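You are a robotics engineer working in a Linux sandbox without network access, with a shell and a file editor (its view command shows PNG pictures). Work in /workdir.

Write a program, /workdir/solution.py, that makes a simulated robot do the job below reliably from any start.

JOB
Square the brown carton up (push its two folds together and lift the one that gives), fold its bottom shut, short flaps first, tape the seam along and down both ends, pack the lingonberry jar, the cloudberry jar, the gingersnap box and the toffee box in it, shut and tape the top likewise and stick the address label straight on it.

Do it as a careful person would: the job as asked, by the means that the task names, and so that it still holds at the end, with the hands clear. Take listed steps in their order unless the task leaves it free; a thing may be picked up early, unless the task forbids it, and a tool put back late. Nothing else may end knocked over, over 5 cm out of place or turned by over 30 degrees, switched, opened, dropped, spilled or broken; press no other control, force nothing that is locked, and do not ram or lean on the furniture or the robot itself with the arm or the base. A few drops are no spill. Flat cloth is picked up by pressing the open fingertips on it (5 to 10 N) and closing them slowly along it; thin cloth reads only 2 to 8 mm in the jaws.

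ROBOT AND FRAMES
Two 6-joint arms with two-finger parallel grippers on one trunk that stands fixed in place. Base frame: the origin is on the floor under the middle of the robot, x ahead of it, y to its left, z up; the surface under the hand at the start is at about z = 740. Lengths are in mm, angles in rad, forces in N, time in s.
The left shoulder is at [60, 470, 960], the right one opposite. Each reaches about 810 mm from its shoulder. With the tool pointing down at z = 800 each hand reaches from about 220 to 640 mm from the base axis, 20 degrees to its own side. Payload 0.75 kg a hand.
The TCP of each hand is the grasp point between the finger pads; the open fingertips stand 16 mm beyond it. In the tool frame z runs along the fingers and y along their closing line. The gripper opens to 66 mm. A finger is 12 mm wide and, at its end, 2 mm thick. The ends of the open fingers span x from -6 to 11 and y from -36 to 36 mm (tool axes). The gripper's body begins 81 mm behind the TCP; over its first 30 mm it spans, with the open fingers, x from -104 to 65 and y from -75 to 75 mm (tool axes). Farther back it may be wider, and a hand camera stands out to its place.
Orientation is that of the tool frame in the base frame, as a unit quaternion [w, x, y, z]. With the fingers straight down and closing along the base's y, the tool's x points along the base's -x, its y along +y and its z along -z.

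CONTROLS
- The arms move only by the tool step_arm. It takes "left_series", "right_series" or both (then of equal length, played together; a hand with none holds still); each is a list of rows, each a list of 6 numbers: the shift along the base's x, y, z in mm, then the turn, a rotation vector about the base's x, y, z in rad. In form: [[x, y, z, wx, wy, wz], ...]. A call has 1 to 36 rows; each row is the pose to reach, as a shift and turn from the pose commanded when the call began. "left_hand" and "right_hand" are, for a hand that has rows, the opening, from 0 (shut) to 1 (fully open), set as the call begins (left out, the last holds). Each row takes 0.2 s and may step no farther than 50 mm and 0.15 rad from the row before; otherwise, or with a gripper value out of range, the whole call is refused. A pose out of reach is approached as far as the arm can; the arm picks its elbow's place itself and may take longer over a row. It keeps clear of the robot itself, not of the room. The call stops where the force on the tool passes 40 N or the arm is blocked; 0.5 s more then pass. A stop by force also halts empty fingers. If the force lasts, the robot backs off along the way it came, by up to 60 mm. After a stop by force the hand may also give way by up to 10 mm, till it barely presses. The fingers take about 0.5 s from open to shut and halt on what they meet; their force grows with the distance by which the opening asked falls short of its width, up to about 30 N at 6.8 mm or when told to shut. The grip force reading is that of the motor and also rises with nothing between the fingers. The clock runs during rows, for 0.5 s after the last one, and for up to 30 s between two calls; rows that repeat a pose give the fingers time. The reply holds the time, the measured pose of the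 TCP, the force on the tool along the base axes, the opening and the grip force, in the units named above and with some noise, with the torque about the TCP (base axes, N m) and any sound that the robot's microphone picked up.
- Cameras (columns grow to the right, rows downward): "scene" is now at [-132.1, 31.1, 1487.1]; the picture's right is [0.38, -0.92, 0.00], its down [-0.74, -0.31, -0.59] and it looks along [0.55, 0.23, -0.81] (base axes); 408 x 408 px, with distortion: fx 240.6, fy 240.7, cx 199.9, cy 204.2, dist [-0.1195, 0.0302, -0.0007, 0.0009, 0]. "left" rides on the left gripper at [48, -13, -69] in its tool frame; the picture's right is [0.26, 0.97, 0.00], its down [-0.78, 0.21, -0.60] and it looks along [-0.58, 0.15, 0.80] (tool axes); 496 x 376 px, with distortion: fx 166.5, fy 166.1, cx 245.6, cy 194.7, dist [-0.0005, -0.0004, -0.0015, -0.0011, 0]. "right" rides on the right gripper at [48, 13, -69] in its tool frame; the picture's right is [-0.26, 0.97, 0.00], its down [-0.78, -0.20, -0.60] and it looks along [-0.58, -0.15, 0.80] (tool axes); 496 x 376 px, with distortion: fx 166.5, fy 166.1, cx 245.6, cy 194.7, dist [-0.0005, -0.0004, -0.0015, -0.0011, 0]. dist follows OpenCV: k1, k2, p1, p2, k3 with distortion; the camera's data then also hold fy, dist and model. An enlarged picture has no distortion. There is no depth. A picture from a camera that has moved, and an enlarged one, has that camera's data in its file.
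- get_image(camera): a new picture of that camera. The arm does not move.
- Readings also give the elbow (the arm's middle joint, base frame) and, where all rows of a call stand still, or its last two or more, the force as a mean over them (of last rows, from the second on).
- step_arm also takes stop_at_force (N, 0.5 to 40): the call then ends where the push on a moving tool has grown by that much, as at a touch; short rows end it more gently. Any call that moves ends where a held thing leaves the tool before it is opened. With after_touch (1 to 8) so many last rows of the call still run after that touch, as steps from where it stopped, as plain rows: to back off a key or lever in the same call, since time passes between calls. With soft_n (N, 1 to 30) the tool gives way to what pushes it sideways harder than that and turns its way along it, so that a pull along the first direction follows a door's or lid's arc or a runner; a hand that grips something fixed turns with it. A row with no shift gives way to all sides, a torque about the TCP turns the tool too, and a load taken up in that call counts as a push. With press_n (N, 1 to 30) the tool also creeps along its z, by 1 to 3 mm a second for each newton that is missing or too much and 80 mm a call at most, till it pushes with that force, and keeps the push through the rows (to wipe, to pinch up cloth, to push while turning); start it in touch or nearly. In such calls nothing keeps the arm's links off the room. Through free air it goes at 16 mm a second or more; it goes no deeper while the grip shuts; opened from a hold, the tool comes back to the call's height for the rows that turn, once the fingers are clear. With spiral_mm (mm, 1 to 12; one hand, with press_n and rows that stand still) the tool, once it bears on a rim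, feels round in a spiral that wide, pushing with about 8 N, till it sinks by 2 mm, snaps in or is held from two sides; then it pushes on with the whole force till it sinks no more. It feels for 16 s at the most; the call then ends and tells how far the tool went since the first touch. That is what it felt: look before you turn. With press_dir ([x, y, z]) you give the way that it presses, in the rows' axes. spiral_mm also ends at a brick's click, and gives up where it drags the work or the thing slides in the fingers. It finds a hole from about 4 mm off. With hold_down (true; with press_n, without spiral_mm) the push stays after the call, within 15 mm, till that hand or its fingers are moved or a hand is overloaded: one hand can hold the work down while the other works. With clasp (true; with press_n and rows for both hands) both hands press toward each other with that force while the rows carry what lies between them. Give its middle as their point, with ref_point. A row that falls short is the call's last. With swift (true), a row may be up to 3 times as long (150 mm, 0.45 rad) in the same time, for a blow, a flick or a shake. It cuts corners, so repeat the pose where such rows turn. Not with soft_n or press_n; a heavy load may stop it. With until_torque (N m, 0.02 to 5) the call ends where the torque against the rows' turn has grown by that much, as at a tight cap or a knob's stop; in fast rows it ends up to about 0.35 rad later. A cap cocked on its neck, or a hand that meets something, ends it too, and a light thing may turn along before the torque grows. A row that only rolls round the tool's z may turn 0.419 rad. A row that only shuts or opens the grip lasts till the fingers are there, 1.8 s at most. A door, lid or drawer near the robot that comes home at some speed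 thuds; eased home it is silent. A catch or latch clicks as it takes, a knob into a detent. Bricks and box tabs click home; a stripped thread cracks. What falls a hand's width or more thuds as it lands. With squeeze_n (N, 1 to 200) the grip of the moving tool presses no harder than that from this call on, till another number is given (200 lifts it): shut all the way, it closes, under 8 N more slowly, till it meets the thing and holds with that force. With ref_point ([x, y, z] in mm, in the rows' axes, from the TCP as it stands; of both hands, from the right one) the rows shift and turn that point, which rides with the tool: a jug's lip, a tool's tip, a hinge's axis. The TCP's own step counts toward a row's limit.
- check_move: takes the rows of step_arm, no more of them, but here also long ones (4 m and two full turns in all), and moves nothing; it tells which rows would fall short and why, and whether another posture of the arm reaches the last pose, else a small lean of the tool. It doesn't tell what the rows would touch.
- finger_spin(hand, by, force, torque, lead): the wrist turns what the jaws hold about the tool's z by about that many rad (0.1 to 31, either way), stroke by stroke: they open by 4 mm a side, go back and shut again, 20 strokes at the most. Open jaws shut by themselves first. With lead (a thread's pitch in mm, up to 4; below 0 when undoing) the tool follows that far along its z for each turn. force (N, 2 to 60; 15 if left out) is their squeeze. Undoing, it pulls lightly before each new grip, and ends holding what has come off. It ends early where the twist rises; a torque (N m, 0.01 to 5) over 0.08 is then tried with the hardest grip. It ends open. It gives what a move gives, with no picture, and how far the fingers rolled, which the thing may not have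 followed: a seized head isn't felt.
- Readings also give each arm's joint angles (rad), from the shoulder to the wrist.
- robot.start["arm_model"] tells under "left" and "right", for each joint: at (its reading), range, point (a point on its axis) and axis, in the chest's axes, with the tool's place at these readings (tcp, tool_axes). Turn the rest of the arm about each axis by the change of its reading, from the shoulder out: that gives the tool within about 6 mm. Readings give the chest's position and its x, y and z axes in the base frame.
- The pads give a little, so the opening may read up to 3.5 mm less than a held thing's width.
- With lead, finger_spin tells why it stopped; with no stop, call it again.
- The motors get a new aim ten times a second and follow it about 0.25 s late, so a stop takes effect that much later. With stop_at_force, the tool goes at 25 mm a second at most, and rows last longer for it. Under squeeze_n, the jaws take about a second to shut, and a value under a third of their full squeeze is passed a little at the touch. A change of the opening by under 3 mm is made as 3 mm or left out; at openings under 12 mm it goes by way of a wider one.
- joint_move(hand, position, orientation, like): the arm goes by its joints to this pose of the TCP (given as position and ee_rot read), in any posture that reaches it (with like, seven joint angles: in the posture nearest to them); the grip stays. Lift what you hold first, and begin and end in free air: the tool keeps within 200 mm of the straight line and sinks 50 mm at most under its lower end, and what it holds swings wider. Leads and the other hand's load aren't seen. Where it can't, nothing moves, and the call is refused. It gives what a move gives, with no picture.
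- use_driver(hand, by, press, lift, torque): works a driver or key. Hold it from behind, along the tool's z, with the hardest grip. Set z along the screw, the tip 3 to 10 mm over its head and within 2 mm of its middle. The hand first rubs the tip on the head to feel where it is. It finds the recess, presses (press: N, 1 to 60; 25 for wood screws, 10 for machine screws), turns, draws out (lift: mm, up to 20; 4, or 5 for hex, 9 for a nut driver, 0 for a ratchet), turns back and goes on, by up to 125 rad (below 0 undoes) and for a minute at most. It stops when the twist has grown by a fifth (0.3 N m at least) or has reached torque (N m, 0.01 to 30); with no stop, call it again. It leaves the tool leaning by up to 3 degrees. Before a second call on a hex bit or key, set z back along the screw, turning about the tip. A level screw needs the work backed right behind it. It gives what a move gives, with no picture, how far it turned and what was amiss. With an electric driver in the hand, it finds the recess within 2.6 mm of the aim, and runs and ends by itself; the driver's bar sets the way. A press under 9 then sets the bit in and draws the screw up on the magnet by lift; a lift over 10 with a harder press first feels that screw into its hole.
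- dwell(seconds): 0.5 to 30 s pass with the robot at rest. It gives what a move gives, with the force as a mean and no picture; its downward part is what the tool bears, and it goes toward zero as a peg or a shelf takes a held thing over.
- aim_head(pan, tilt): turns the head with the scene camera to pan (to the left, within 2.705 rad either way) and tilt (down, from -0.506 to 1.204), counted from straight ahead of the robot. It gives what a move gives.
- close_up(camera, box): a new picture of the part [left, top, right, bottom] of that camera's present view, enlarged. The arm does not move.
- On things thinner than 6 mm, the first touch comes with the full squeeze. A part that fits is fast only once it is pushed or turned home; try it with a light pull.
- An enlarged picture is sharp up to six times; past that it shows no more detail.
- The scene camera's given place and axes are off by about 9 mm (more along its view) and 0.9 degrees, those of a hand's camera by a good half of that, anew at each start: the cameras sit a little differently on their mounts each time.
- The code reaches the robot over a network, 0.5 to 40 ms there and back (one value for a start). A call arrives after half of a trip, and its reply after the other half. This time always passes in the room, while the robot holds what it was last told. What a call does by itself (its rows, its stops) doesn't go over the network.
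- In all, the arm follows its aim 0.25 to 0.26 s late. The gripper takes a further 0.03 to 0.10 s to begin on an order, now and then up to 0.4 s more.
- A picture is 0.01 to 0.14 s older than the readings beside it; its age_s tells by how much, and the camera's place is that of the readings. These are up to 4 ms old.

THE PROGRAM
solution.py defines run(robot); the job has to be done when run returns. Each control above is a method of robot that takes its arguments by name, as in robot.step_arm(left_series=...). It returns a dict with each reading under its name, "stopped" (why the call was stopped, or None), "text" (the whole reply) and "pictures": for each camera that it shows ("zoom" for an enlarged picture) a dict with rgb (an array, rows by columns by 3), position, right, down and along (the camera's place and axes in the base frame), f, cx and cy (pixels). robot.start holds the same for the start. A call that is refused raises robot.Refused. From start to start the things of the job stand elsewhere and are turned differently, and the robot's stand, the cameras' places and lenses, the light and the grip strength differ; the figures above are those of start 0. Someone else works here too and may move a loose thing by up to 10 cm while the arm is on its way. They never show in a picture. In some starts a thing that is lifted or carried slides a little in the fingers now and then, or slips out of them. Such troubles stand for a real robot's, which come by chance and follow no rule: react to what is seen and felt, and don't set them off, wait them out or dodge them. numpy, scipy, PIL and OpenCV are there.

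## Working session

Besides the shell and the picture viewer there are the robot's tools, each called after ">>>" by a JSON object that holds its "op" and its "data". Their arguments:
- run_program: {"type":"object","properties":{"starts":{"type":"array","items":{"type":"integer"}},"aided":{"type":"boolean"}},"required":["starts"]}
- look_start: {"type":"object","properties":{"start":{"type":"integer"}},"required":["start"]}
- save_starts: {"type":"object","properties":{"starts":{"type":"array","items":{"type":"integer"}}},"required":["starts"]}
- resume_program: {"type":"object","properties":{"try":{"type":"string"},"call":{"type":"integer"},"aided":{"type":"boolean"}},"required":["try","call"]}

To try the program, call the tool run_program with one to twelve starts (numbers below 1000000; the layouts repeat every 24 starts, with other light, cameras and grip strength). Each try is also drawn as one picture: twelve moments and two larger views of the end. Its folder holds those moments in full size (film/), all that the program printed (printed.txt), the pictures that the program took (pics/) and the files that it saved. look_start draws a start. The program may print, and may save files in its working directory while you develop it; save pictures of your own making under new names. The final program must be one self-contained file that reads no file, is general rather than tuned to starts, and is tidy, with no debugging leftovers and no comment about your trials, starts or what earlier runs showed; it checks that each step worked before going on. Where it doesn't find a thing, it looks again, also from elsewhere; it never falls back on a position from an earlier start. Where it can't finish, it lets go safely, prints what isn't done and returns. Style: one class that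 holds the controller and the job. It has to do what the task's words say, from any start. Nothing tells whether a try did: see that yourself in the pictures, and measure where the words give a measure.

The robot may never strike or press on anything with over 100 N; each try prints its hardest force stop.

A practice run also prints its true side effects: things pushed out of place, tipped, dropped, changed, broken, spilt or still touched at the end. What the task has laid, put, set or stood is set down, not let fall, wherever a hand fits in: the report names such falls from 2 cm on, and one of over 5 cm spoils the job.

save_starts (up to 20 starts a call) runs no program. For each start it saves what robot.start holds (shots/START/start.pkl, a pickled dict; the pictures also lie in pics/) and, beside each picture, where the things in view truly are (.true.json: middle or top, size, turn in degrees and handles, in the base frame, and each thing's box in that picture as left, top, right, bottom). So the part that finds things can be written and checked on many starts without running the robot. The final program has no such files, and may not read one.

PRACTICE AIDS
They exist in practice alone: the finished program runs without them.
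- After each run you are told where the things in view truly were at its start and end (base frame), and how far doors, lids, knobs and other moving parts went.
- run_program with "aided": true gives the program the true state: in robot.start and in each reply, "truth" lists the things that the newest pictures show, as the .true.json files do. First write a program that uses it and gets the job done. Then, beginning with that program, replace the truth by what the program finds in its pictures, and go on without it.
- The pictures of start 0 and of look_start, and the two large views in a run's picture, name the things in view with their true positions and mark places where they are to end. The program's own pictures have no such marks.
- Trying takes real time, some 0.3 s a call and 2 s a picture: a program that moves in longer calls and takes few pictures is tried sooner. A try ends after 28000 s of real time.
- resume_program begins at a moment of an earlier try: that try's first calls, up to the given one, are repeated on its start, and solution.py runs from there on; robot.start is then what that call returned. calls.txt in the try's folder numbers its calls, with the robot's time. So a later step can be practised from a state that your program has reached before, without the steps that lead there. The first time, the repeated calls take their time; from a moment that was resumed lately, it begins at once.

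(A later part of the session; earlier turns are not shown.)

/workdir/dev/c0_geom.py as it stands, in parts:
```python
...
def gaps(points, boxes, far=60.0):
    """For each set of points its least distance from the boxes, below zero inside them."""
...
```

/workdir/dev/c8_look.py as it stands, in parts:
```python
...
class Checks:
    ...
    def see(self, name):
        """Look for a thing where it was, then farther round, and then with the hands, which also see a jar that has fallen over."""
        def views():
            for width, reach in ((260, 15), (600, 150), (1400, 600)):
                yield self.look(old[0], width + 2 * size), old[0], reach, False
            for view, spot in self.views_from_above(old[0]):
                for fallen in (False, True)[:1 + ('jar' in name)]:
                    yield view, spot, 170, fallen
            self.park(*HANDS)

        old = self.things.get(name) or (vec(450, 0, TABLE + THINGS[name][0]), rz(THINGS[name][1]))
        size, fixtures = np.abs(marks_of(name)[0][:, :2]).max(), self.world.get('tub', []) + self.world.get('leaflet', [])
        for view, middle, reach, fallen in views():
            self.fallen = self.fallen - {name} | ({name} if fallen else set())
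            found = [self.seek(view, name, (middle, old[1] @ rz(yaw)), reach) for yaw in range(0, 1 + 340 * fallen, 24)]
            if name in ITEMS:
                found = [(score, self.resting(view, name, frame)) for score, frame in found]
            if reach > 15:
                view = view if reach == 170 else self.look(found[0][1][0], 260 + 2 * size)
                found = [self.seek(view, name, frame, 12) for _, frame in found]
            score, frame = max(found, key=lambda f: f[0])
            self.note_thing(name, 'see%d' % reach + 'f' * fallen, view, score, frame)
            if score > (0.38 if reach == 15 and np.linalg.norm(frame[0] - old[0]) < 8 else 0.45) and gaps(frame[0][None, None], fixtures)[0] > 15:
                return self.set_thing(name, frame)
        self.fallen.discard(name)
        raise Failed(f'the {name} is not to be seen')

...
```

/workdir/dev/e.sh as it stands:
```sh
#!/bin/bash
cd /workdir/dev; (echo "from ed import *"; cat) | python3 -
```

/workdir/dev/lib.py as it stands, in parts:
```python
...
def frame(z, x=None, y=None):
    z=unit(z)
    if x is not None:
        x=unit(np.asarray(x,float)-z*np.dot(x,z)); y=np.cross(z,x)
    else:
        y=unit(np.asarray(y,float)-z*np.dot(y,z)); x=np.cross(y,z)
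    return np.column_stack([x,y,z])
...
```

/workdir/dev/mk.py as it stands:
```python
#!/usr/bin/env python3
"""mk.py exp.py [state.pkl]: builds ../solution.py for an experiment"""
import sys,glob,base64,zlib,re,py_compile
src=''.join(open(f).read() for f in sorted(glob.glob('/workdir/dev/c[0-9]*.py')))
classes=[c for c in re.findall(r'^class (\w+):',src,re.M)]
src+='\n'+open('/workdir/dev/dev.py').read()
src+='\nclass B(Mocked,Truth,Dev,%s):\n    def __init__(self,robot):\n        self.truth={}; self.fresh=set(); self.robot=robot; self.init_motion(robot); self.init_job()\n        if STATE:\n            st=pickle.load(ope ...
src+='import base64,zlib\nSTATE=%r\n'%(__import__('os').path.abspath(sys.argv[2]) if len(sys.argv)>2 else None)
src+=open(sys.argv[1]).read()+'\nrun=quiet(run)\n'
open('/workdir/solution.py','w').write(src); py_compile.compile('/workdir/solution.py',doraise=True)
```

```bash
cd /workdir/dev; ./e.sh <<'EOF'
sub('c8_look.py', """            if score > (0.38 if reach == 15 and np.linalg.norm(frame[0] - old[0]) < 8 else 0.45) and gaps(frame[0][None, None], fixtures)[0] > 15:
""", """            least = 0.35 if fallen else 0.38 if reach == 15 and np.linalg.norm(frame[0] - old[0]) < 8 else 0.45
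            if score > least and gaps(frame[0][None, None], fixtures)[0] > 15:
""")
EOF
cat go.sh f1.py; cat dev.py | head -80; sed -n 425,450p ../runs/123_start196/calls.txt | cut -c1-150; ls ../runs/123_start196/at*.pkl
```

```text
#!/bin/bash
# go.sh 'python settings' [state] [exp.py]
(echo "$1"; cat /workdir/dev/${3:-f1.py}) > /tmp/exp.py; cd /workdir/dev; python3 mk.py /tmp/exp.py $2
def run(robot):
    B(robot).run()
import pickle, time, json, os
np.set_printoptions(precision=1, suppress=True, linewidth=170)
TRACE=[]
class Dev:
    n=0
    def call(self,name,**k):
        self.n+=1
        try: r=super().call(name,**k)
        except self.robot.Refused as e: print('REFUSED',name,str(e)[:200]); raise
        if not hasattr(self,'truth'): self.truth={}
        self.take_truth(r)
        if 'left_position' in r: TRACE.append(dict(n=self.n,name=name,t=r['time_s'],stop=r['stopped'],heard=self.heard(),floor=(self.carton or {}).get('floor'),**{h:dict(q=self.joints(h),aim=self.aim[h].copy(),read=self.read_joints(h),slack=self.slack[h].copy(),trim=self.trim[h].copy(),err=self.joint_error[h].copy(),moved=h+'_series' in k,F=np.array(r[h+'_ft_force']),T=np.array(r[h+'_wrist_torque']),w=r[h+'_gripper_width']) for h in HANDS}))
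        if r.get('stopped'): print('STOP',self.n,r['stopped'][:90])
        for l in r['text'].split('\n'):
            if not l.startswith(('time_s','left_','right_','chest','head pan','left joints','right joints','picture','truth','taken','stops so far','stopped in')) and 'heard: rip' not in l and 'times; it has' not in l and l.strip() and name!='check_move' and not self.mock(): print('  >>',self.n,l[:200])
        return r
    def take_truth(self,r):
        if r.get('truth'):
            self.fresh=set()
            for t in r['truth']:
                if getattr(self,'gauge',None):
                    a,d=self.gauge; t=dict(t); f=lambda p:[round(float(v),1) for v in rz(a)@vec(*p)+d]
                    if 'centre' in t: t['centre']=f(t['centre'])
                    if 'yaw' in t: t['yaw']=round(t['yaw']+a,1)
                    if t.get('handles'): t['handles']=[f(h) for h in t['handles']]
                k=t['name'].replace('brown carton ','').replace('brown ',''); self.truth[k]=t; self.fresh.add(k)
    def free_way(self,hand,goal,*a):
        t=time.time(); w=super().free_way(hand,goal,*a)
        if getattr(self,'verbose',0) or time.time()-t>3: print('   way',hand,'%.1fs'%(time.time()-t),*[np.degrees(q).round().astype(int) for q in [self.aim[hand]]+w])
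        return w
    def show(self,*hs,tag=''):
        for h in hs:
            p,R=self.pose(h)
            print(self.n,tag,h[0],'p',p,'lag',self.lag(h),'rot',np.degrees(turn_of(self.aimed(h)[1]@R.T)),'F',np.round(self.reading[h+'_ft_force']),'w',self.width(h),self.reading[h+'_gripper_force'])
    def dump(self,name):
        pickle.dump({k:v for k,v in self.__dict__.items() if k not in('robot','reading','heard','ties','log','last','choose') and not callable(v)},open(name+'.pkl','wb'))
LEAF={0:(175,116,318,117),1:(241,96,385,83),2:(185,92,325,71),3:(218,71,362,50),4:(215,94,357,80),5:(216,85,357,86),6:(218,64,358,80),7:(234,104,378,84),8:(233,55,372,90),9:(215,87,357,89),10:(210,107,348,81),11:(184,105,322,122),12:(172,100,307,128),13:(255,103,395,77),14:(176,52,318,75),15:(217,113,355,96),16:(253,88,394,98),17:(215,107,355,103),18:(162,81,302,63),19:(166,85,306,104),20:(230,78,370,80),21:(250,52,395,53),22:(235,82,376,101),23:(172,65,312,78)}
class Truth:
    """perception stand-ins"""
    def note(s,name,score,frame):
        k={'label':'address label','gun':'blue tape gun','board':'preserve board'}.get(name,name); t=s.truth.get(k)
        if 'jar' in k and t: t=min([s.truth[j] for j in ITEMS[2:]],key=lambda t:np.linalg.norm(frame[0]-t['centre']))
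        if s.joint_error['left'].any() and score<0.55 and name!='board': print('  ',name[:8],'%.2f'%score,*([(frame[0]-t['centre'])[:2],'' if 'jar' in k else round(wrap(yaw_of(frame)-t['yaw'],180),1)] if t else [frame[0][:2]]),end='\n' if name==ITEMS[3] else ';')
    def set_gauge(s):
        P=[(s.things[n][0][:2],vec(*s.truth[k]['centre'][:2])) for n,k in (('carton','carton'),('label','address label'),('gun','blue tape gun'),('toffee box',)*2,('gingersnap box',)*2) if n in s.things and k in s.truth]
        A,Bq=map(np.array,zip(*P)); f=lambda x:(Bq@rz(x[0])[:2,:2].T+x[1:]-A).ravel()
        x=least_squares(f,np.zeros(3),loss='cauchy').x; s.gauge=(x[0],vec(*x[1:],0))
    def mock(s): return type(s.robot).__name__=='Mock'
    def true_world(s,i):
        T=s.truth; fr=lambda t:(vec(*t['centre']),rz(t['yaw']))
        s.set_thing('board',fr(T['preserve board'])); s.things['label']=fr(T['address label'])
        s.things.update({k:fr(T[k]) for k in ITEMS})
        for k in ITEMS: s.world[k]=item_boxes(k,s.things[k])
        if 'address label' in T: s.world['label']=placed(fr(T['address label']),[block((-60,-35,-75),(60,85,0)),block((-38,-57,-2),(38,0,0))])
        s.things['gun']=fr(T['blue tape gun']); s.world['gun']=placed(s.things['gun'],GUN)
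        u=LEAF[i]; p,q=vec(900-3*u[1],700-3*u[0],TABLE),vec(900-3*u[3],700-3*u[2],TABLE)
        s.world['leaflet']=placed(((p+q)/2,rz(bearing(q-p))@rx(-15)),[block((-215,0,0),(215,20,280))])
    def true_carton(s):
        T=s.truth; c=T['carton']; yaw=c['yaw']; x,y,z=c['centre']
        t=[T[k]['now'] for k in('right wall','left wall') if k in s.fresh] or [T.get('left wall',{'now':88})['now']]; t=t[0]
        now=lambda k,e:T.get('%s %s flap'%(k,e),{'now':0})['now']
        if c['tilt']<45: return lying_carton(x,y,yaw,t)
        if c['tilt']>135:
            o=vec(x,y,0)+rz(yaw)@vec(70*cos(t),0,0); k=lying_carton(*(o-rz(yaw)@vec(70*cos(t),0,0))[:2],yaw,t,True); k['upper']=vec(*[now(a,'top') for a in('back','right','front','left')]); return k
        up=1 if z>830 else -1; o=vec(x,y,0)+rz(yaw)@vec(70*cos(t),up*71.75,0)
        if up>0: return standing_carton(o[0],o[1],yaw,BOTTOM_UP,[now(a,'bottom') for a in('front','right','back','left')],t)
        return standing_carton(o[0],o[1],yaw,UPRIGHT,[now(a,'top') for a in('back','right','front','left')],180-t)
    def record(s,tag,view,**more):
        if s.mock(): return
        view={k:v for k,v in view.items() if k not in('colours','edges','layers')}
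        cv2.imwrite('s%03d_%s.png'%(s.n,tag),view['rgb'][...,::-1])
        pickle.dump(dict(tag=tag,view=view,**more,things=dict(s.things),held=dict(s.held),wood=s.wood,truth={k:dict(v) for k,v in s.truth.items()},fresh=set(s.fresh),prior=s.carton,q={h:s.joints(h) for h in HANDS},open={h:s.width(h) for h in HANDS},grasp=s.grasp,world=dict(s.world)),open('d%03d_%s.pkl'%(s.n,tag),'wb'))
    def off(s,c):
        if 'carton' not in s.fresh: return ''
        t=s.true_carton(); r=relative(t['floor'],c['floor'])
        return ' err %s %.0f tilt %d lean %.0f %s'%(r[0][:2].round(),yaw_of(r),s.truth['carton']['tilt'],t['lean'],t['upper'].round())
    def look(s,point,width):
        s.last=super().look(point,width); return s.last
    def note_carton(s,width,score,c,found):
        s.record('carton',s.last)
425 809.3 s close_up
426 809.4 s close_up
427 809.5 s close_up
428 809.5 s close_up
429 809.7 s close_up
430 811.5 s step_arm
431 811.6 s get_image
432 812.8 s step_arm
433 812.8 s get_image
434 815.0 s step_arm
435 815.0 s get_image
436 818.5 s step_arm
437 818.6 s get_image
438 822.0 s step_arm
439 825.2 s step_arm
440 825.2 s get_image
441 827.5 s step_arm
442 827.5 s get_image
443 829.6 s step_arm
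444 829.6 s get_image
445 831.5 s step_arm
446 831.5 s close_up
447 831.6 s close_up
448 831.7 s close_up
449 831.8 s close_up
450 832.0 s close_up
../runs/123_start196/at042.pkl
../runs/123_start196/at055.pkl
../runs/123_start196/at094.pkl
../runs/123_start196/at102.pkl
../runs/123_start196/at118.pkl
../runs/123_start196/at130.pkl
../runs/123_start196/at140.pkl
../runs/123_start196/at155.pkl
../runs/123_start196/at239.pkl
../runs/123_start196/at267.pkl
../runs/123_start196/at281.pkl
../runs/123_start196/at289.pkl
../runs/123_start196/at307.pkl
../runs/123_start196/at328.pkl
../runs/123_start196/at346.pkl
../runs/123_start196/at366.pkl
../runs/123_start196/at383.pkl
../runs/123_start196/at403.pkl
../runs/123_start196/at445.pkl
../runs/123_start196/at481.pkl
../runs/123_start196/at520.pkl
../runs/123_start196/at545.pkl
../runs/123_start196/at570.pkl
```

```bash
cd /workdir/dev; ./go.sh 'MISHAPS=4' ../runs/123_start196/at445.pkl; tail -12 ../solution.py | cut -c1-200; sed -n 80,200p dev.py | cut -c1-260
```

```text
        self.truth={}; self.fresh=set(); self.robot=robot; self.init_motion(robot); self.init_job()
        if STATE:
            st=pickle.load(open(STATE,"rb")); st.pop("heard",0); st["push"]={}; self.__dict__.update(st)
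            if "aim" not in st: [(self.restart(h),self.resync(h)) for h in HANDS]
        self.take_truth(robot.start)
import base64,zlib
STATE='/workdir/runs/123_start196/at445.pkl'
MISHAPS=4
def run(robot):
    B(robot).run()

run=quiet(run)
        s.record('carton',s.last)
        print(s.n,'%.0fs carton'%s.reading['time_s'],width,'%.2f'%score,c['floor'][0][:2].round(),round(yaw_of(c['floor'])),'lean %.0f'%c['lean'],c['upper'].round(),'|'+s.off(c))
    def note_confirm(s,view,found):
        s.record('confirm',view)
        if not found or found[0]<0.42: print(s.n,'  confirm',found and '%.2f'%found[0],s.off(s.carton))
    def note_opened(s,view,scores):
        s.record('up',view); print(s.n,'  opened',np.round(scores,2).tolist(),s.off(s.carton))
    def note_thing(s,name,tag,view,score,frame):
        s.record('thing',view,name=name,how=tag); k={'label':'address label','gun':'blue tape gun'}.get(name,name); t=s.truth.get(k) if k in s.fresh else None
        if 'jar' in k and t: t=min([s.truth[j] for j in ITEMS[2:] if j in s.truth],key=lambda t:np.linalg.norm(frame[0]-t['centre']))
        print(s.n,'  ',tag,name[:6],'%.2f'%score,frame[0][:2].round(),*([(frame[0]-t['centre']).round(),'' if 'jar' in k else round(wrap(yaw_of(frame)-t['yaw'],180)),'tilt',t['tilt']] if t else []))
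    def note_set(s,hand,name):
        if s.mock(): return
        s.record('set',s.look_by(hand),name=name,hand=hand); t=s.truth.get(name)
        if 'jar' in name and t: t=min([s.truth[j] for j in ITEMS[2:] if j in s.truth],key=lambda t:np.linalg.norm(s.things[name][0]-t['centre']))
        if t: print(s.n,'   set',name[:6],hand,relative(s.carton['floor'],(vec(*t['centre']),np.eye(3)))[0].round(),round(t['yaw']-yaw_of(s.carton['floor'])),'tilt',t['tilt'])
    def true_grasp(s):
        g=s.truth.get('blue tape gun')
        if not g or not g.get('handles') or 'blue tape gun' not in s.fresh: return None
        C=vec(*g['centre']); d=unit(vec(*g['handles'][0])-C); p,R=s.pose('right'); y=R@GUN_GRASP[1][:,1]
        z=unit(np.cross(-d,y)); G=np.column_stack([-d,np.cross(z,-d),z])@rz(-math.degrees(math.atan2(18,94)))
        return relative((p,R),(C,G))
    def note_grasp(s,score,g,view):
        t=s.true_grasp(); s.record('grasp2',view,true=t); rl=lambda g:g[0]+g[1]@ROLLER
        print(s.n,'  grasp %.2f'%score,'turn %.0f'%np.degrees(turn_of(g[1]@GUN_GRASP[1].T))[1],'err',t and (rl(g)-rl(t)).round(),'w',s.width('right'))
    def guide(s,*st,**k):
        super().guide(*st,**k)
        if not s.mock() and s.truth and SWIVEL and k.get('force') and (st[-1][0] in(FIRST-12,20,-49,-95,LAST) or st[-1][0] in(92,-134) and 'rip' in s.heard()):
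            keep=s.reading; heard=s.heard(); v=s.look_by('right'); t=s.true_grasp(); s.record('rc',v); s.reading=keep
            if t: print(s.n,'     at',st[-1][0],'f %.1f steer %.0f'%(k['force'],s.steer),heard[7:],'w',s.width('right'),'turn %.0f'%np.degrees(turn_of(t[1]@GUN_GRASP[1].T))[1],relative(s.carton['floor'],within(within(s.pose('right'),t),(ROLLER,np.eye(3))))[0].
    def note_clasp(s,paths,k):
        if s.mock() or not CLASP: return
        keep=s.reading; v=s.look(s.pose('left')[0]/2+s.pose('right')[0]/2,450); s.record('clasp',v); s.reading=keep; c=s.truth['carton']; R=s.carton['floor'][1]
        print(s.n,'   clasp',k,'%.0f'%s.reach_across(),*[((s.pose(h)[0]-paths[h][k][0])@R).round().astype(int) for h in HANDS],'tilt',c['tilt'],'yaw',c['yaw'],'z',c['centre'][2])
    def note_tape(s,view,g):
        s.record('tape',view)
        if g.min()<0.3: print(s.n,'  tape',(g*100).round())
    def note_packed(s,name,score):
        if score<0.5: print(s.n,'  packed',name[:6],'%.2f'%score)
    def note_feeder(s,view,w): s.record('feeder',view); print(s.n,'  feeder %.2f'%w)
    def note_slip(s,view,score,slip,values): s.record('slip',view); print(s.n,'  slip %.2f'%score,slip[0].round(),'%.1f'%yaw_of(slip),values[4:].round())
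    def note_label(s,view,score,frame):
        s.record('label',view); t=s.truth.get('address label'); r=relative(s.carton['floor'],frame)
        print(s.n,'  label %.2f'%score,r[0].round(),round(yaw_of(r)),t and (relative(s.carton['floor'],(vec(*t['centre']),np.eye(3)))[0].round(),round(t['yaw']-yaw_of(s.carton['floor'])),t['tilt']))
    def pick(s,what,ways,grips,touch=(),without=(),**options):
        choose=s.choose; got=[]
        def spy(*a,**k): got.append(choose(*a,**k)); return got[-1]
        s.choose=spy
        try: return super().pick(what,ways,grips,touch,without,**options)
        finally:
            del s.choose
            if got and got[-1][0]<9: print('   pick',what,'%.0f'%got[-1][0],str(got[-1][1])[:70] if "gun back" not in what else "")
    def next_step(s):
        t=time.process_time(); f=super().next_step(); s.dump('at%03d'%s.n)
        print('== %d %s %.0fs cpu %.0f'%(s.n,f.__name__,s.reading['time_s'],time.process_time()),*(['plan %.0f'%(time.process_time()-t)] if time.process_time()-t>5 else []))
        if (f.__name__,s.carton['top'])==UNTIL or f.__name__==UNTIL: raise KeyError('until')
        return f
    def let_everything_go(s):
        if not s.mock(): s.record('mishap',s.look(s.carton['frame'][0],600))
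        s.mishaps=getattr(s,'mishaps',0)+1
        if s.mishaps>MISHAPS: raise KeyError('mishaps')
        return super().let_everything_go()
    def get_ready(s):
        if STATE: return
        if s.mock():
            s.overview=s.picture('scene'); s.true_world(layout_of(s)); s.set_carton(s.true_carton()); return
        super().get_ready()
        if s.truth: s.set_gauge()
class Mocked:
    def __getattribute__(s,name):
        if name in MOCKED and type(object.__getattribute__(s,'robot')).__name__=='Mock': return lambda *a,**k:MOCKED[name]
        return object.__getattribute__(s,name)
    def width(s,hand):
        return HANDLE if s.mock() and hand=='right' and s.opening[hand] in(0,HANDLE) else super().width(hand)
MOCKED=dict(see_label_slip=(0,0),see_carton=None,confirm_carton=None,has_opened=True,see=None,confirm=np.zeros(3),see_grasp=None,is_taped=True,is_packed=True,feeder_is_bare=True,look_by=None,find_label=True,has_item=True,take_stock=None)
UNTIL=None; MISHAPS=2; SWIVEL=False; CLASP=False
LAYC= {0: [434.0, 280.0], 1: [506.0, 215.0], 2: [508.0, 156.0], 3: [518.0, 107.0], 4: [507.0, 249.0], 5: [534.0, 130.0], 6: [517.0, 141.0], 7: [467.0, 62.0], 8: [518.0, 76.0], 9: [484.0, 130.0], 10: [458.0, 92.0], 11: [427.0, 140.0], 12: [446.0, 340.0], 13: [5
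def layout_of(b): return min(LAYC,key=lambda i:np.hypot(*(vec(*LAYC[i])-b.truth['address label']['centre'][:2])))
def quiet(f):
    def run(robot):
        import contextlib,traceback,sys
        if type(robot).__name__=='Mock': return f(robot)
        out=sys.stdout
        with open('log.txt','w',buffering=1) as o, contextlib.redirect_stdout(o):
            try: f(robot); print('END')
            except Exception as e:
                tb=traceback.extract_tb(e.__traceback__); print('EXC',repr(e),[(t.name,t.lineno) for t in tb][-5:])
        pickle.dump(TRACE,open('trace.pkl','wb'))
        print(''.join(open('log.txt').readlines()[-1:]))
    return run
```

```bash
cd /workdir/runs/123_start196; grep -n "REFUSED\|^== 4[0-9][0-9]\|Mishap" log.txt | cut -c1-120 | head; sed -n '/^== 403/,/^== 481/p' log.txt | cut -c1-150 | head -50
```

```text
72:== 403 pack 778s cpu 60
77:Mishap: the lingonberry jar has slipped out.
91:== 445 pack 832s cpu 64
101:Mishap: there is no room to take the lingonberry jar.
109:== 481 pack 865s cpu 69
120:Mishap: the lingonberry jar is not to be seen.
133:Mishap: there is no room to take the lingonberry jar.
146:Mishap: there is no room to take the lingonberry jar.
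159:Mishap: there is no room to take the lingonberry jar.
== 403 pack 778s cpu 60
404    see15 lingon 0.92 [380. 371.] [ 0. -1.  0.]  tilt 0
406    confirm lingon 0.75 [379. 371.] [-1. -1.  0.]  tilt 0
408    confirm lingon 0.72 [377. 371.] [-2. -1.  0.]  tilt 0
STOP 411 stopped in row 8 (left hand): the held thing left the tool; the commanded pose is now the 
Mishap: the lingonberry jar has slipped out.
422 807s carton 450 0.56 [ 363. -141.] -53 lean 93 [-67.   1. -58.  -0.] | err [1. 3.] 0 tilt 90 lean 93 [-66.  -0. -60.   0.]
423    see15 gun 0.66 [ 393. -347.] [-1.  0.  0.] 0 tilt 0
424    see15 label 0.83 [506. 251.] [1. 1. 0.] 0 tilt 0
425    see15 lingon 0.27 [375. 380.] [-47. -33.   8.]  tilt 113
427    see150 lingon 0.26 [375. 380.] [-47. -33.   8.]  tilt 113
429    see600 lingon 0.23 [647. -49.] [258.  68.  -4.]  tilt 0
431    see220 lingon 0.27 [697. 115.] [307. 233.  -4.]  tilt 0
433    see220 lingon 0.28 [911. 517.] [490. 104.   0.]  tilt 113
435    see220 lingon 0.21 [883. 605.] [461. 192.   0.]  tilt 113
437    see220 lingon 0.31 [657. -41.] [267.  77.  -4.]  tilt 0
440    see220 lingon 0.31 [659. -53.] [269.  64.  -4.]  tilt 0
442    see220 lingon 0.41 [ 602. -570.] [ 212. -452.   -4.]  tilt 0
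444    see220 lingon 0.44 [ 691. -627.] [ 302. -509.   -4.]  tilt 0
== 445 pack 832s cpu 64
446    see15 lingon 0.27 [375. 380.] [-47. -33.   8.]  tilt 113
448    see150 lingon 0.26 [375. 380.] [-47. -33.   8.]  tilt 113
450    see600 lingon 0.23 [647. -49.] [258.  69.  -4.]  tilt 0
452    see220 lingon 0.31 [697. 116.] [307. 234.  -4.]  tilt 0
454    see220 lingon 0.27 [912. 197.] [ 490. -216.    0.]  tilt 113
456    see220 lingon 0.21 [883. 632.] [461. 219.   0.]  tilt 113
458    see220 lingon 0.33 [658. -42.] [268.  76.  -4.]  tilt 0
461    see220 lingon 0.33 [664. -42.] [275.  76.  -4.]  tilt 0
463    see220 lingon 0.47 [ 562. -570.] [ 173. -452.   -4.]  tilt 0
Mishap: there is no room to take the lingonberry jar.
472 860s carton 450 0.55 [ 363. -141.] -53 lean 93 [-67.   1. -58.  -0.] | err [1. 3.] 0 tilt 90 lean 93 [-66.  -0. -60.   0.]
473    see15 gun 0.66 [ 392. -347.] [-1. -0.  0.] 0 tilt 0
474    see15 label 0.83 [506. 250.] [1. 0. 0.] 0 tilt 0
475    see15 lingon 0.33 [ 563. -568.] [ 173. -450.   -4.]  tilt 0
477    see150 lingon 0.43 [ 595. -571.] [ 206. -453.   -4.]  tilt 0
479    see600 lingon 0.33 [ 563. -568.] [ 173. -451.   -4.]  tilt 0
481    see220 lingon 0.47 [ 575. -642.] [ 185. -524.   -4.]  tilt 0
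== 481 pack 865s cpu 69
```

>>> {"op": "resume_program", "data": {"try": "123_start196", "call": 445, "aided": true}}

```text
start 196: the program ran to its end; ended at 1255 s after 220 calls; force stops 0; side effects: none; picture: runs/125_start196/film.png
truly, at the start (base frame, mm): brown carton middle [468.0, 2.0, 742.0], turned -96.0 degrees; lingonberry jar middle [381.0, 371.0, 781.0], turned -86.0 degrees; brown carton inside top [423.0, 7.0, 813.0], turned -96.0 degrees; cloudberry jar middle [389.0, 261.0, 781.0], turned -86.0 degrees; gingersnap box middle [294.0, 364.0, 768.0], turned -86.0 degrees; toffee box middle [303.0, 255.0, 765.0], turned -86.0 degrees; address label middle [507.0, 249.0, 815.0], turned -78.0 degrees; brown carton left bottom flap middle [389.0, 41.0, 748.0], turned to 0.0 degrees (shut 90.0, open 0.0); brown carton front bottom flap middle [382.0, 11.0, 742.0], turned to 0.0 degrees (shut 90.0, open 0.0); brown carton left wall middle [471.0, 32.0, 748.0], turned to 2.0 degrees (shut 90.0, open 0.0); brown carton back bottom flap middle [366.0, -128.0, 751.0], turned to 0.0 degrees (shut 90.0, open 0.0); brown carton back wall middle [452.0, -137.0, 751.0], turned to 178.0 degrees (shut 90.0, open 0.0); preserve board middle [343.0, 313.0, 744.0], turned -86.0 degrees; brown carton left top flap middle [553.0, 22.0, 748.0], turned to 0.0 degrees (shut 90.0, open 0.0); brown carton front top flap middle [553.0, -8.0, 742.0], turned to 0.0 degrees (shut 90.0, open 0.0); brown carton back top flap middle [538.0, -147.0, 751.0], turned to 0.0 degrees (shut 90.0, open 0.0)
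truly, at the end (base frame, mm): brown carton middle [391.0, -74.0, 792.0], turned -56.0 degrees; lingonberry jar middle [310.0, -132.0, 776.0], turned -127.0 degrees; address label middle [307.0, -127.0, 845.0], turned -146.0 degrees; blue tape gun middle [399.0, -351.0, 769.0], turned 12.0 degrees; preserve board middle [343.0, 313.0, 744.0], turned -86.0 degrees; brown carton right top flap middle [369.0, -173.0, 839.0], turned to 89.9 degrees (shut 90.0, open 0.0); brown carton right wall middle [390.0, -201.0, 792.0], turned to 87.4 degrees (shut 90.0, open 0.0)
truly, parts that move: brown carton left bottom flap turns from 90 (shut) to 0 (open) degrees: 0 at the start, 0 to 154.5 on the way, 89.7 at the end; brown carton front bottom flap turns from 90 (shut) to 0 (open) degrees: 0 at the start, -1.5 to 90.4 on the way, 90 at the end; brown carton left wall turns from 90 (shut) to 0 (open) degrees: 2 at the start, 2 to 135 on the way, 87.4 at the end; brown carton back bottom flap turns from 90 (shut) to 0 (open) degrees: 0 at the start, -1.8 to 90.5 on the way, 90 at the end; brown carton back wall turns from 90 (shut) to 0 (open) degrees: 178 at the start, 45 to 178 on the way, 92.6 at the end; brown carton left top flap turns from 90 (shut) to 0 (open) degrees: 0 at the start, 0 to 134.4 on the way, 89.9 at the end; brown carton front top flap turns from 90 (shut) to 0 (open) degrees: 0 at the start, -104.6 to 90.8 on the way, 90.2 at the end; brown carton back top flap turns from 90 (shut) to 0 (open) degrees: 0 at the start, -114.4 to 90.4 on the way, 90.3 at the end
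END
```

```bash
cd /workdir/runs/125_start196; cut -c1-150 log.txt | head -60
```

```text
== 445 pack 832s cpu 1
446    see15 lingon 0.28 [375. 380.] [-47. -33.   8.]  tilt 113
448    see150 lingon 0.27 [374. 380.] [-47. -33.   8.]  tilt 113
450    see600 lingon 0.22 [647. -49.] [258.  68.  -4.]  tilt 0
452    see170 lingon 0.26 [410. 410.] [-11.  -3.   8.]  tilt 113
452    see170f lingon 0.43 [418. 414.] [-3.  1.  1.]  tilt 113
454    confirm lingon 0.43 [420. 415.] [-2.  2.  1.]  tilt 113
457    confirm lingon 0.44 [419. 416.] [-2.  3.  1.]  tilt 113
467    set lingon left [-409.  318.   41.] -56 tilt 0
== 468 pack 865s cpu 2
469    see15 lingon 0.92 [371. 376.] [ 0. -1.  0.]  tilt 0
471    confirm lingon 0.76 [369. 377.] [-1. -0.  0.]  tilt 0
474    confirm lingon 0.75 [369. 376.] [-2. -1.  0.]  tilt 0
484    set lingon left [-159.   19.   33.] 226 tilt 0
== 485 pack 892s cpu 3
486    see15 lingon 0.90 [285.  -3.] [ 2. -0.  0.]  tilt 0
488    confirm lingon 0.63 [283.  -2.] [0. 1. 0.]  tilt 0
490    confirm lingon 0.57 [283.  -2.] [0. 1. 0.]  tilt 0
502    set lingon right [ -5. -43.  36.] -70 tilt 0
505 927s carton 450 0.57 [ 352. -147.] -52 lean 93 [-67.   1. -58.  -1.] | err [2. 3.] 0 tilt 90 lean 93 [-66.  -0. -59.   0.]
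== 505 fold_short_flaps 927s cpu 4
   pick fold the short flaps 3 {'left': (0,), 'right': (12,)}
515 951s carton 450 0.56 [ 351. -147.] -52 lean 92 [-67.  82. -58.  82.] | err [2. 3.] 0 tilt 90 lean 93 [-66.  80. -59.  78.]
== 515 fold_long_flaps 951s cpu 5
529 991s carton 450 0.53 [ 350. -147.] -51 lean 93 [41. 88. 48. 88.] | err [2. 2.] 1 tilt 90 lean 93 [40. 88. 48. 88.]
== 529 tape 991s cpu 6
530    see15 gun 0.77 [ 393. -347.] [-1.  0.  0.] 0 tilt 0
532    confirm gun 0.45 [ 393. -347.] [-0. -0.  0.] 1 tilt 0
534    confirm gun 0.40 [ 393. -348.] [-0. -1.  0.] 1 tilt 0
539   grasp 0.57 turn -1 err [ 3. -4.  0.] w 22.0
REFUSED joint_move it found no way there; nothing moved
REFUSED joint_move it found no way there; nothing moved
REFUSED joint_move it found no way there; nothing moved
REFUSED joint_move it found no way there; nothing moved
553   grasp 0.56 turn 3 err [-1. -3.  1.] w 21.6
584   grasp 0.59 turn 3 err [ 1. -6.  1.] w 21.6
  >> 595 heard: snap
596   grasp 0.53 turn 3 err [ -0. -12.   7.] w 22.0
601   grasp 0.60 turn 0 err [ 1. -3.  3.] w 21.6
609    see15 gun 0.82 [ 395. -350.] [-1. -0.  0.] 0 tilt 0
610 1156s carton 450 0.55 [ 350. -146.] -52 lean 92 [90. 90. 90. 90.] | err [1. 2.] 0 tilt 90 lean 93 [90. 90. 90. 90.]
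== 614 label 1163s cpu 11
615    see15 label 0.83 [506. 250.] [1. 0. 0.] 0 tilt 0
   pick lay the label on 1 (0, 20, 90)
625   feeder 0.02
626   slip 0.84 [ 0. -0.  0.] -0.1 [ 1.  2. -3.]
664 1255s carton 450 0.51 [ 332. -115.] -56 lean 92 [90. 90. 90. 90.] | err [1. 1.] 0 tilt 90 lean 93 [90. 90. 90. 90.]
665   label 0.97 [ -5. -27. 106.] 0 (array([ -7., -29., 105.]), -90, 0)
The carton is packed, taped and labelled.
END
```

View /workdir/runs/125_start196/film.png

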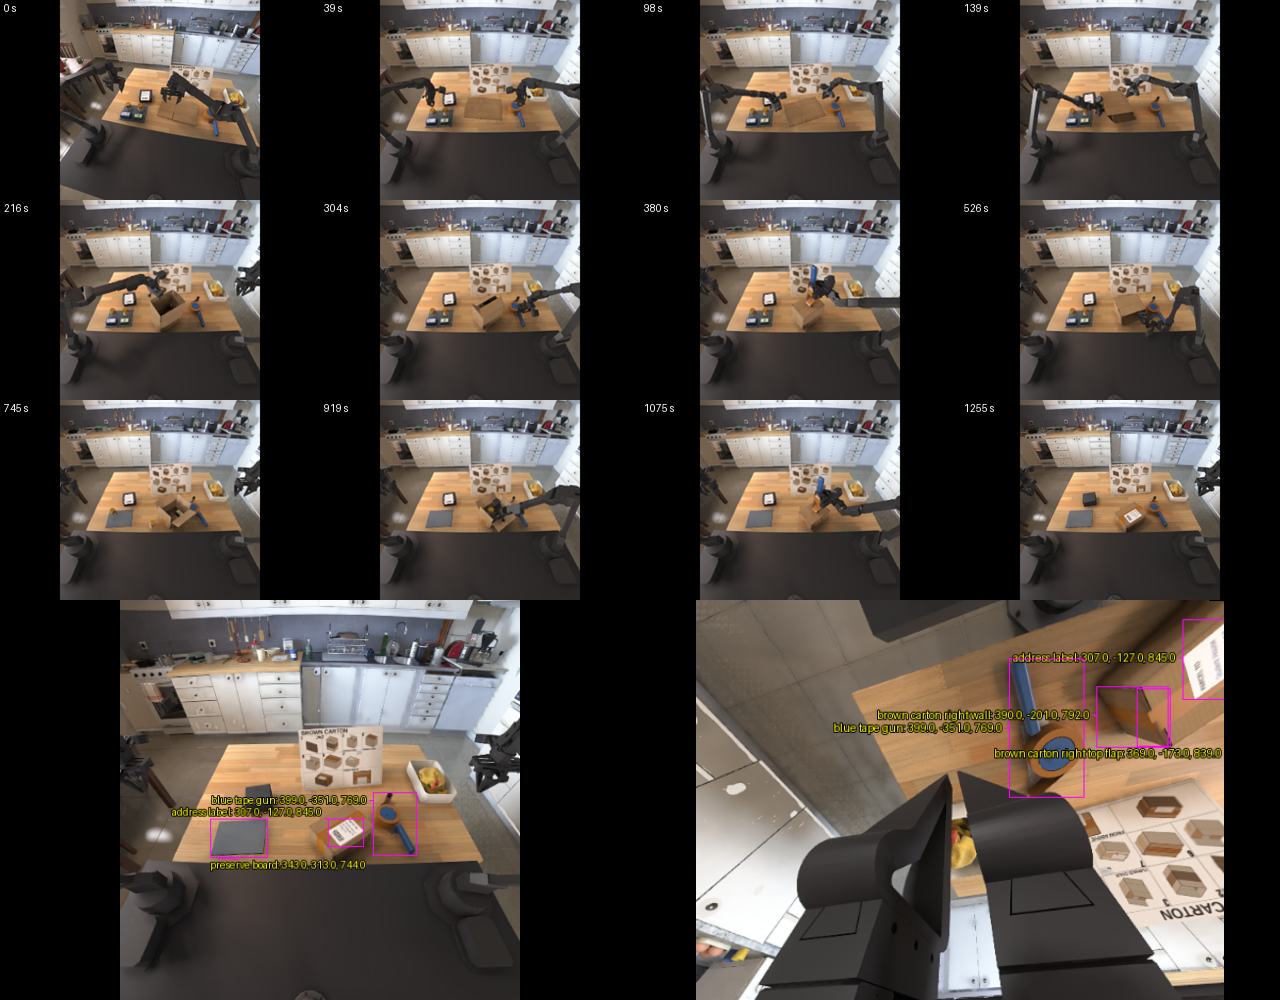

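```bash
cd /workdir/dev; ./go.sh 'MISHAPS=6'; ls ../runs | sed 's/.*start//' | sort -n | uniq | tail -5
```

```text
194
196
197
200
201
```

>>> {"op": "run_program", "data": {"starts": [216,219,221,222,223,225,202,203,209,210,211,213], "aided": true}}

```text
start 216: the program ran to its end; ended at 1257 s after 678 calls; force stops 0; side effects: none; picture: runs/126_start216/film.png
truly, at the start (base frame, mm): brown carton middle [310.0, -20.0, 742.0], turned -90.0 degrees; lingonberry jar middle [322.0, 435.0, 781.0], turned -98.0 degrees; brown carton inside top [265.0, -20.0, 813.0], turned -90.0 degrees; cloudberry jar middle [307.0, 326.0, 781.0], turned -98.0 degrees; gingersnap box middle [236.0, 447.0, 768.0], turned -98.0 degrees; toffee box middle [221.0, 338.0, 765.0], turned -98.0 degrees; address label middle [434.0, 280.0, 815.0], turned -90.0 degrees; blue tape gun middle [330.0, -360.0, 769.0], turned 5.0 degrees; yellow t-shirt middle [557.0, -569.0, 781.0], its own corners (two of the hem, then the upper outer ends) [[561.0, -633.0, 745.0], [561.0, -580.0, 745.0], [661.0, -548.0, 745.0], [482.0, -626.0, 745.0]], the middle of its top edge [569.0, -503.0, 746.0], 18% lying open; label feeder middle [460.0, 280.0, 777.0], turned -90.0 degrees; preserve board middle [273.0, 386.0, 744.0], turned -98.0 degrees; washing tub middle [570.0, -577.0, 775.0], turned 0.0 degrees; brown carton right top flap middle [392.0, -190.0, 744.0], turned to -0.0 degrees (shut 90.0, open 0.0); brown carton right wall middle [310.0, -190.0, 744.0], turned to 2.0 degrees (shut 90.0, open 0.0); brown carton back top flap middle [396.0, -160.0, 751.0], turned to 0.0 degrees (shut 90.0, open 0.0); brown carton back wall middle [310.0, -160.0, 751.0],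 turned to 178.0 degrees (shut 90.0, open 0.0)
truly, at the end (base frame, mm): brown carton middle [407.0, -88.0, 792.0], turned -57.0 degrees; lingonberry jar middle [329.0, -142.0, 776.0], turned -125.0 degrees; address label middle [323.0, -140.0, 845.0], turned -151.0 degrees; blue tape gun middle [326.0, -357.0, 769.0], turned 17.0 degrees; preserve board middle [273.0, 386.0, 744.0], turned -98.0 degrees; yellow t-shirt middle [557.0, -569.0, 781.0], its own corners (two of the hem, then the upper outer ends) [[561.0, -633.0, 745.0], [561.0, -580.0, 745.0], [661.0, -548.0, 745.0], [482.0, -626.0, 745.0]], the middle of its top edge [569.0, -503.0, 746.0], 18% lying open; label feeder middle [460.0, 280.0, 777.0], turned -90.0 degrees; brown carton right top flap middle [383.0, -185.0, 839.0], turned to 89.9 degrees (shut 90.0, open 0.0); washing tub middle [570.0, -577.0, 775.0], turned 0.0 degrees; brown carton right wall middle [403.0, -214.0, 792.0], turned to 88.0 degrees (shut 90.0, open 0.0); brown carton back top flap middle [319.0, -150.0, 843.0], turned to 90.2 degrees (shut 90.0, open 0.0)
truly, parts that move: brown carton right top flap turns from 90 (shut) to 0 (open) degrees: -0 at the start, -4.4 to 137 on the way, 89.9 at the end; brown carton right wall turns from 90 (shut) to 0 (open) degrees: 2 at the start, 2 to 88.2 on the way, 88 at the end; brown carton back top flap turns from 90 (shut) to 0 (open) degrees: 0 at the start, -111.1 to 90.4 on the way, 90.2 at the end; brown carton back wall turns from 90 (shut) to 0 (open) degrees: 178 at the start, 45 to 178 on the way, 92 at the end; brown carton back bottom flap turns from 90 (shut) to 0 (open) degrees: 0 at the start, -1.5 to 90.6 on the way, 90 at the end; brown carton right bottom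 flap turns from 90 (shut) to 0 (open) degrees: -0 at the start, -0 to 156.5 on the way, 89.7 at the end; brown carton left wall turns from 90 (shut) to 0 (open) degrees: 2 at the start, 2 to 135.1 on the way, 88 at the end; brown carton front top flap turns from 90 (shut) to 0 (open) degrees: 0 at the start, -103.6 to 90.9 on the way, 90.2 at the end
END

start 219: the program ran to its end; ended at 1231 s after 623 calls; force stops 0; side effects: none; picture: runs/126_start219/film.png
truly, at the start (base frame, mm): lingonberry jar middle [386.0, 222.0, 781.0], turned -89.0 degrees; brown carton inside top [365.0, -94.0, 813.0], turned -109.0 degrees; cloudberry jar middle [388.0, 112.0, 781.0], turned -89.0 degrees; gingersnap box middle [299.0, 220.0, 768.0], turned -89.0 degrees; toffee box middle [301.0, 110.0, 765.0], turned -89.0 degrees; address label middle [518.0, 107.0, 815.0], turned -86.0 degrees; preserve board middle [345.0, 166.0, 744.0], turned -89.0 degrees; brown carton left bottom flap middle [339.0, -54.0, 748.0], turned to 0.0 degrees (shut 90.0, open 0.0); brown carton front bottom flap middle [325.0, -81.0, 742.0], turned to 0.0 degrees (shut 90.0, open 0.0); brown carton back bottom flap middle [280.0, -213.0, 751.0], turned to 0.0 degrees (shut 90.0, open 0.0); label feeder middle [544.0, 108.0, 777.0], turned -86.0 degrees; brown carton left wall middle [417.0, -80.0, 748.0], turned to 2.0 degrees (shut 90.0, open 0.0); brown carton back wall middle [361.0, -241.0, 751.0], turned to 178.0 degrees (shut 90.0, open 0.0); brown carton left top flap middle [495.0, -107.0, 748.0], turned to 0.0 degrees (shut 90.0, open 0.0); brown carton front top flap middle [488.0, -137.0, 742.0], turned to 0.0 degrees (shut 90.0, open 0.0); brown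 carton back top flap middle [443.0, -269.0, 751.0], turned to 0.0 degrees (shut 90.0, open 0.0)
truly, at the end (base frame, mm): brown carton middle [396.0, -92.0, 792.0], turned -52.0 degrees; lingonberry jar middle [324.0, -149.0, 776.0], turned -80.0 degrees; address label middle [317.0, -149.0, 845.0], turned -142.0 degrees; blue tape gun middle [430.0, -456.0, 769.0], turned 12.0 degrees; brown carton right top flap middle [380.0, -191.0, 839.0], turned to 89.9 degrees (shut 90.0, open 0.0); brown carton back top flap middle [313.0, -162.0, 843.0], turned to 90.2 degrees (shut 90.0, open 0.0); brown carton right wall middle [402.0, -218.0, 792.0], turned to 87.6 degrees (shut 90.0, open 0.0); brown carton back wall middle [285.0, -184.0, 792.0], turned to 92.4 degrees (shut 90.0, open 0.0)
truly, parts that move: brown carton left bottom flap turns from 90 (shut) to 0 (open) degrees: 0 at the start, 0 to 153.4 on the way, 89.7 at the end; brown carton front bottom flap turns from 90 (shut) to 0 (open) degrees: 0 at the start, -2 to 90.4 on the way, 90 at the end; brown carton back bottom flap turns from 90 (shut) to 0 (open) degrees: 0 at the start, -1.5 to 90.5 on the way, 90 at the end; brown carton left wall turns from 90 (shut) to 0 (open) degrees: 2 at the start, 2 to 135.1 on the way, 87.6 at the end; brown carton back wall turns from 90 (shut) to 0 (open) degrees: 178 at the start, 45 to 178 on the way, 92.4 at the end; brown carton left top flap turns from 90 (shut) to 0 (open) degrees: 0 at the start, 0 to 133.1 on the way, 89.9 at the end; brown carton front top flap turns from 90 (shut) to 0 (open) degrees: 0 at the start, -103.1 to 90.8 on the way, 90.2 at the end; brown carton back top flap turns from 90 (shut) to 0 (open) degrees: 0 at the start, -111.9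 to 90.4 on the way, 90.2 at the end
END

start 221: the program ran to its end; ended at 1218 s after 660 calls; force stops 0; side effects: none; picture: runs/126_start221/film.png
truly, at the start (base frame, mm): brown carton middle [440.0, -160.0, 742.0], turned -99.0 degrees; lingonberry jar middle [428.0, 331.0, 781.0], turned -86.0 degrees; brown carton inside top [396.0, -153.0, 813.0], turned -99.0 degrees; cloudberry jar middle [436.0, 221.0, 781.0], turned -86.0 degrees; gingersnap box middle [342.0, 325.0, 768.0], turned -86.0 degrees; toffee box middle [349.0, 215.0, 765.0], turned -86.0 degrees; address label middle [534.0, 130.0, 815.0], turned -90.0 degrees; brown carton left bottom flap middle [363.0, -117.0, 748.0], turned to 0.0 degrees (shut 90.0, open 0.0); brown carton front bottom flap middle [355.0, -147.0, 742.0], turned to 0.0 degrees (shut 90.0, open 0.0); brown carton left wall middle [445.0, -130.0, 748.0], turned to 2.0 degrees (shut 90.0, open 0.0); preserve board middle [390.0, 273.0, 744.0], turned -86.0 degrees; brown carton back bottom flap middle [334.0, -285.0, 751.0], turned to 0.0 degrees (shut 90.0, open 0.0); brown carton left top flap middle [526.0, -142.0, 748.0], turned to 0.0 degrees (shut 90.0, open 0.0); brown carton front top flap middle [526.0, -173.0, 742.0], turned to 0.0 degrees (shut 90.0, open 0.0); label feeder middle [560.0, 130.0, 777.0], turned -90.0 degrees; brown carton back wall middle [419.0, -298.0, 751.0], turned to 178.0 degrees (shut 90.0, open 0.0)
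truly, at the end (base frame, mm): brown carton middle [409.0, -98.0, 792.0], turned -52.0 degrees; lingonberry jar middle [335.0, -160.0, 776.0], turned -95.0 degrees; address label middle [331.0, -154.0, 845.0], turned -141.0 degrees; blue tape gun middle [427.0, -508.0, 769.0], turned 5.0 degrees; brown carton right top flap middle [393.0, -195.0, 839.0], turned to 89.9 degrees (shut 90.0, open 0.0); brown carton back top flap middle [325.0, -165.0, 843.0], turned to 90.2 degrees (shut 90.0, open 0.0); brown carton right wall middle [415.0, -223.0, 792.0], turned to 88.9 degrees (shut 90.0, open 0.0); preserve board middle [390.0, 273.0, 744.0], turned -86.0 degrees; brown carton back wall middle [297.0, -187.0, 792.0], turned to 91.1 degrees (shut 90.0, open 0.0)
truly, parts that move: brown carton left bottom flap turns from 90 (shut) to 0 (open) degrees: 0 at the start, -2.6 to 145.3 on the way, 89.7 at the end; brown carton front bottom flap turns from 90 (shut) to 0 (open) degrees: 0 at the start, -1.5 to 90.6 on the way, 90 at the end; brown carton left wall turns from 90 (shut) to 0 (open) degrees: 2 at the start, 2 to 135.1 on the way, 88.9 at the end; brown carton back bottom flap turns from 90 (shut) to 0 (open) degrees: 0 at the start, -1.5 to 90.7 on the way, 90 at the end; brown carton left top flap turns from 90 (shut) to 0 (open) degrees: 0 at the start, 0 to 131.3 on the way, 89.9 at the end; brown carton front top flap turns from 90 (shut) to 0 (open) degrees: 0 at the start, -100.3 to 91.1 on the way, 90.2 at the end; brown carton back wall turns from 90 (shut) to 0 (open) degrees: 178 at the start, 45 to 178 on the way, 91.1 at the end; brown carton back top flap turns from 90 (shut) to 0 (open) degrees: 0 at the start, -112.3 to 90.5 on the way,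 90.2 at the end
END

start 222: the program ran to its end; ended at 1175 s after 624 calls; force stops 1, the hardest at 57 N; side effects: none; picture: runs/126_start222/film.png
truly, at the start (base frame, mm): brown carton middle [388.0, -152.0, 742.0], turned -80.0 degrees; lingonberry jar middle [379.0, 193.0, 781.0], turned -87.0 degrees; brown carton inside top [344.0, -160.0, 813.0], turned -80.0 degrees; cloudberry jar middle [385.0, 83.0, 781.0], turned -87.0 degrees; gingersnap box middle [292.0, 188.0, 768.0], turned -87.0 degrees; toffee box middle [298.0, 78.0, 765.0], turned -87.0 degrees; address label middle [517.0, 141.0, 815.0], turned -111.0 degrees; brown carton left wall middle [383.0, -123.0, 748.0], turned to 2.0 degrees (shut 90.0, open 0.0); brown carton left bottom flap middle [302.0, -137.0, 748.0], turned to 0.0 degrees (shut 90.0, open 0.0); brown carton front bottom flap middle [303.0, -168.0, 742.0], turned to 0.0 degrees (shut 90.0, open 0.0); brown carton left top flap middle [464.0, -108.0, 748.0], turned to 0.0 degrees (shut 90.0, open 0.0); brown carton back wall middle [413.0, -290.0, 751.0], turned to 178.0 degrees (shut 90.0, open 0.0); brown carton front top flap middle [473.0, -137.0, 742.0], turned to 0.0 degrees (shut 90.0, open 0.0); brown carton back bottom flap middle [328.0, -305.0, 751.0], turned to 0.0 degrees (shut 90.0, open 0.0); brown carton back top flap middle [498.0, -274.0, 751.0], turned to 0.0 degrees (shut 90.0, open 0.0); preserve board middle [340.0, 136.0, 744.0], turned -87.0 degrees
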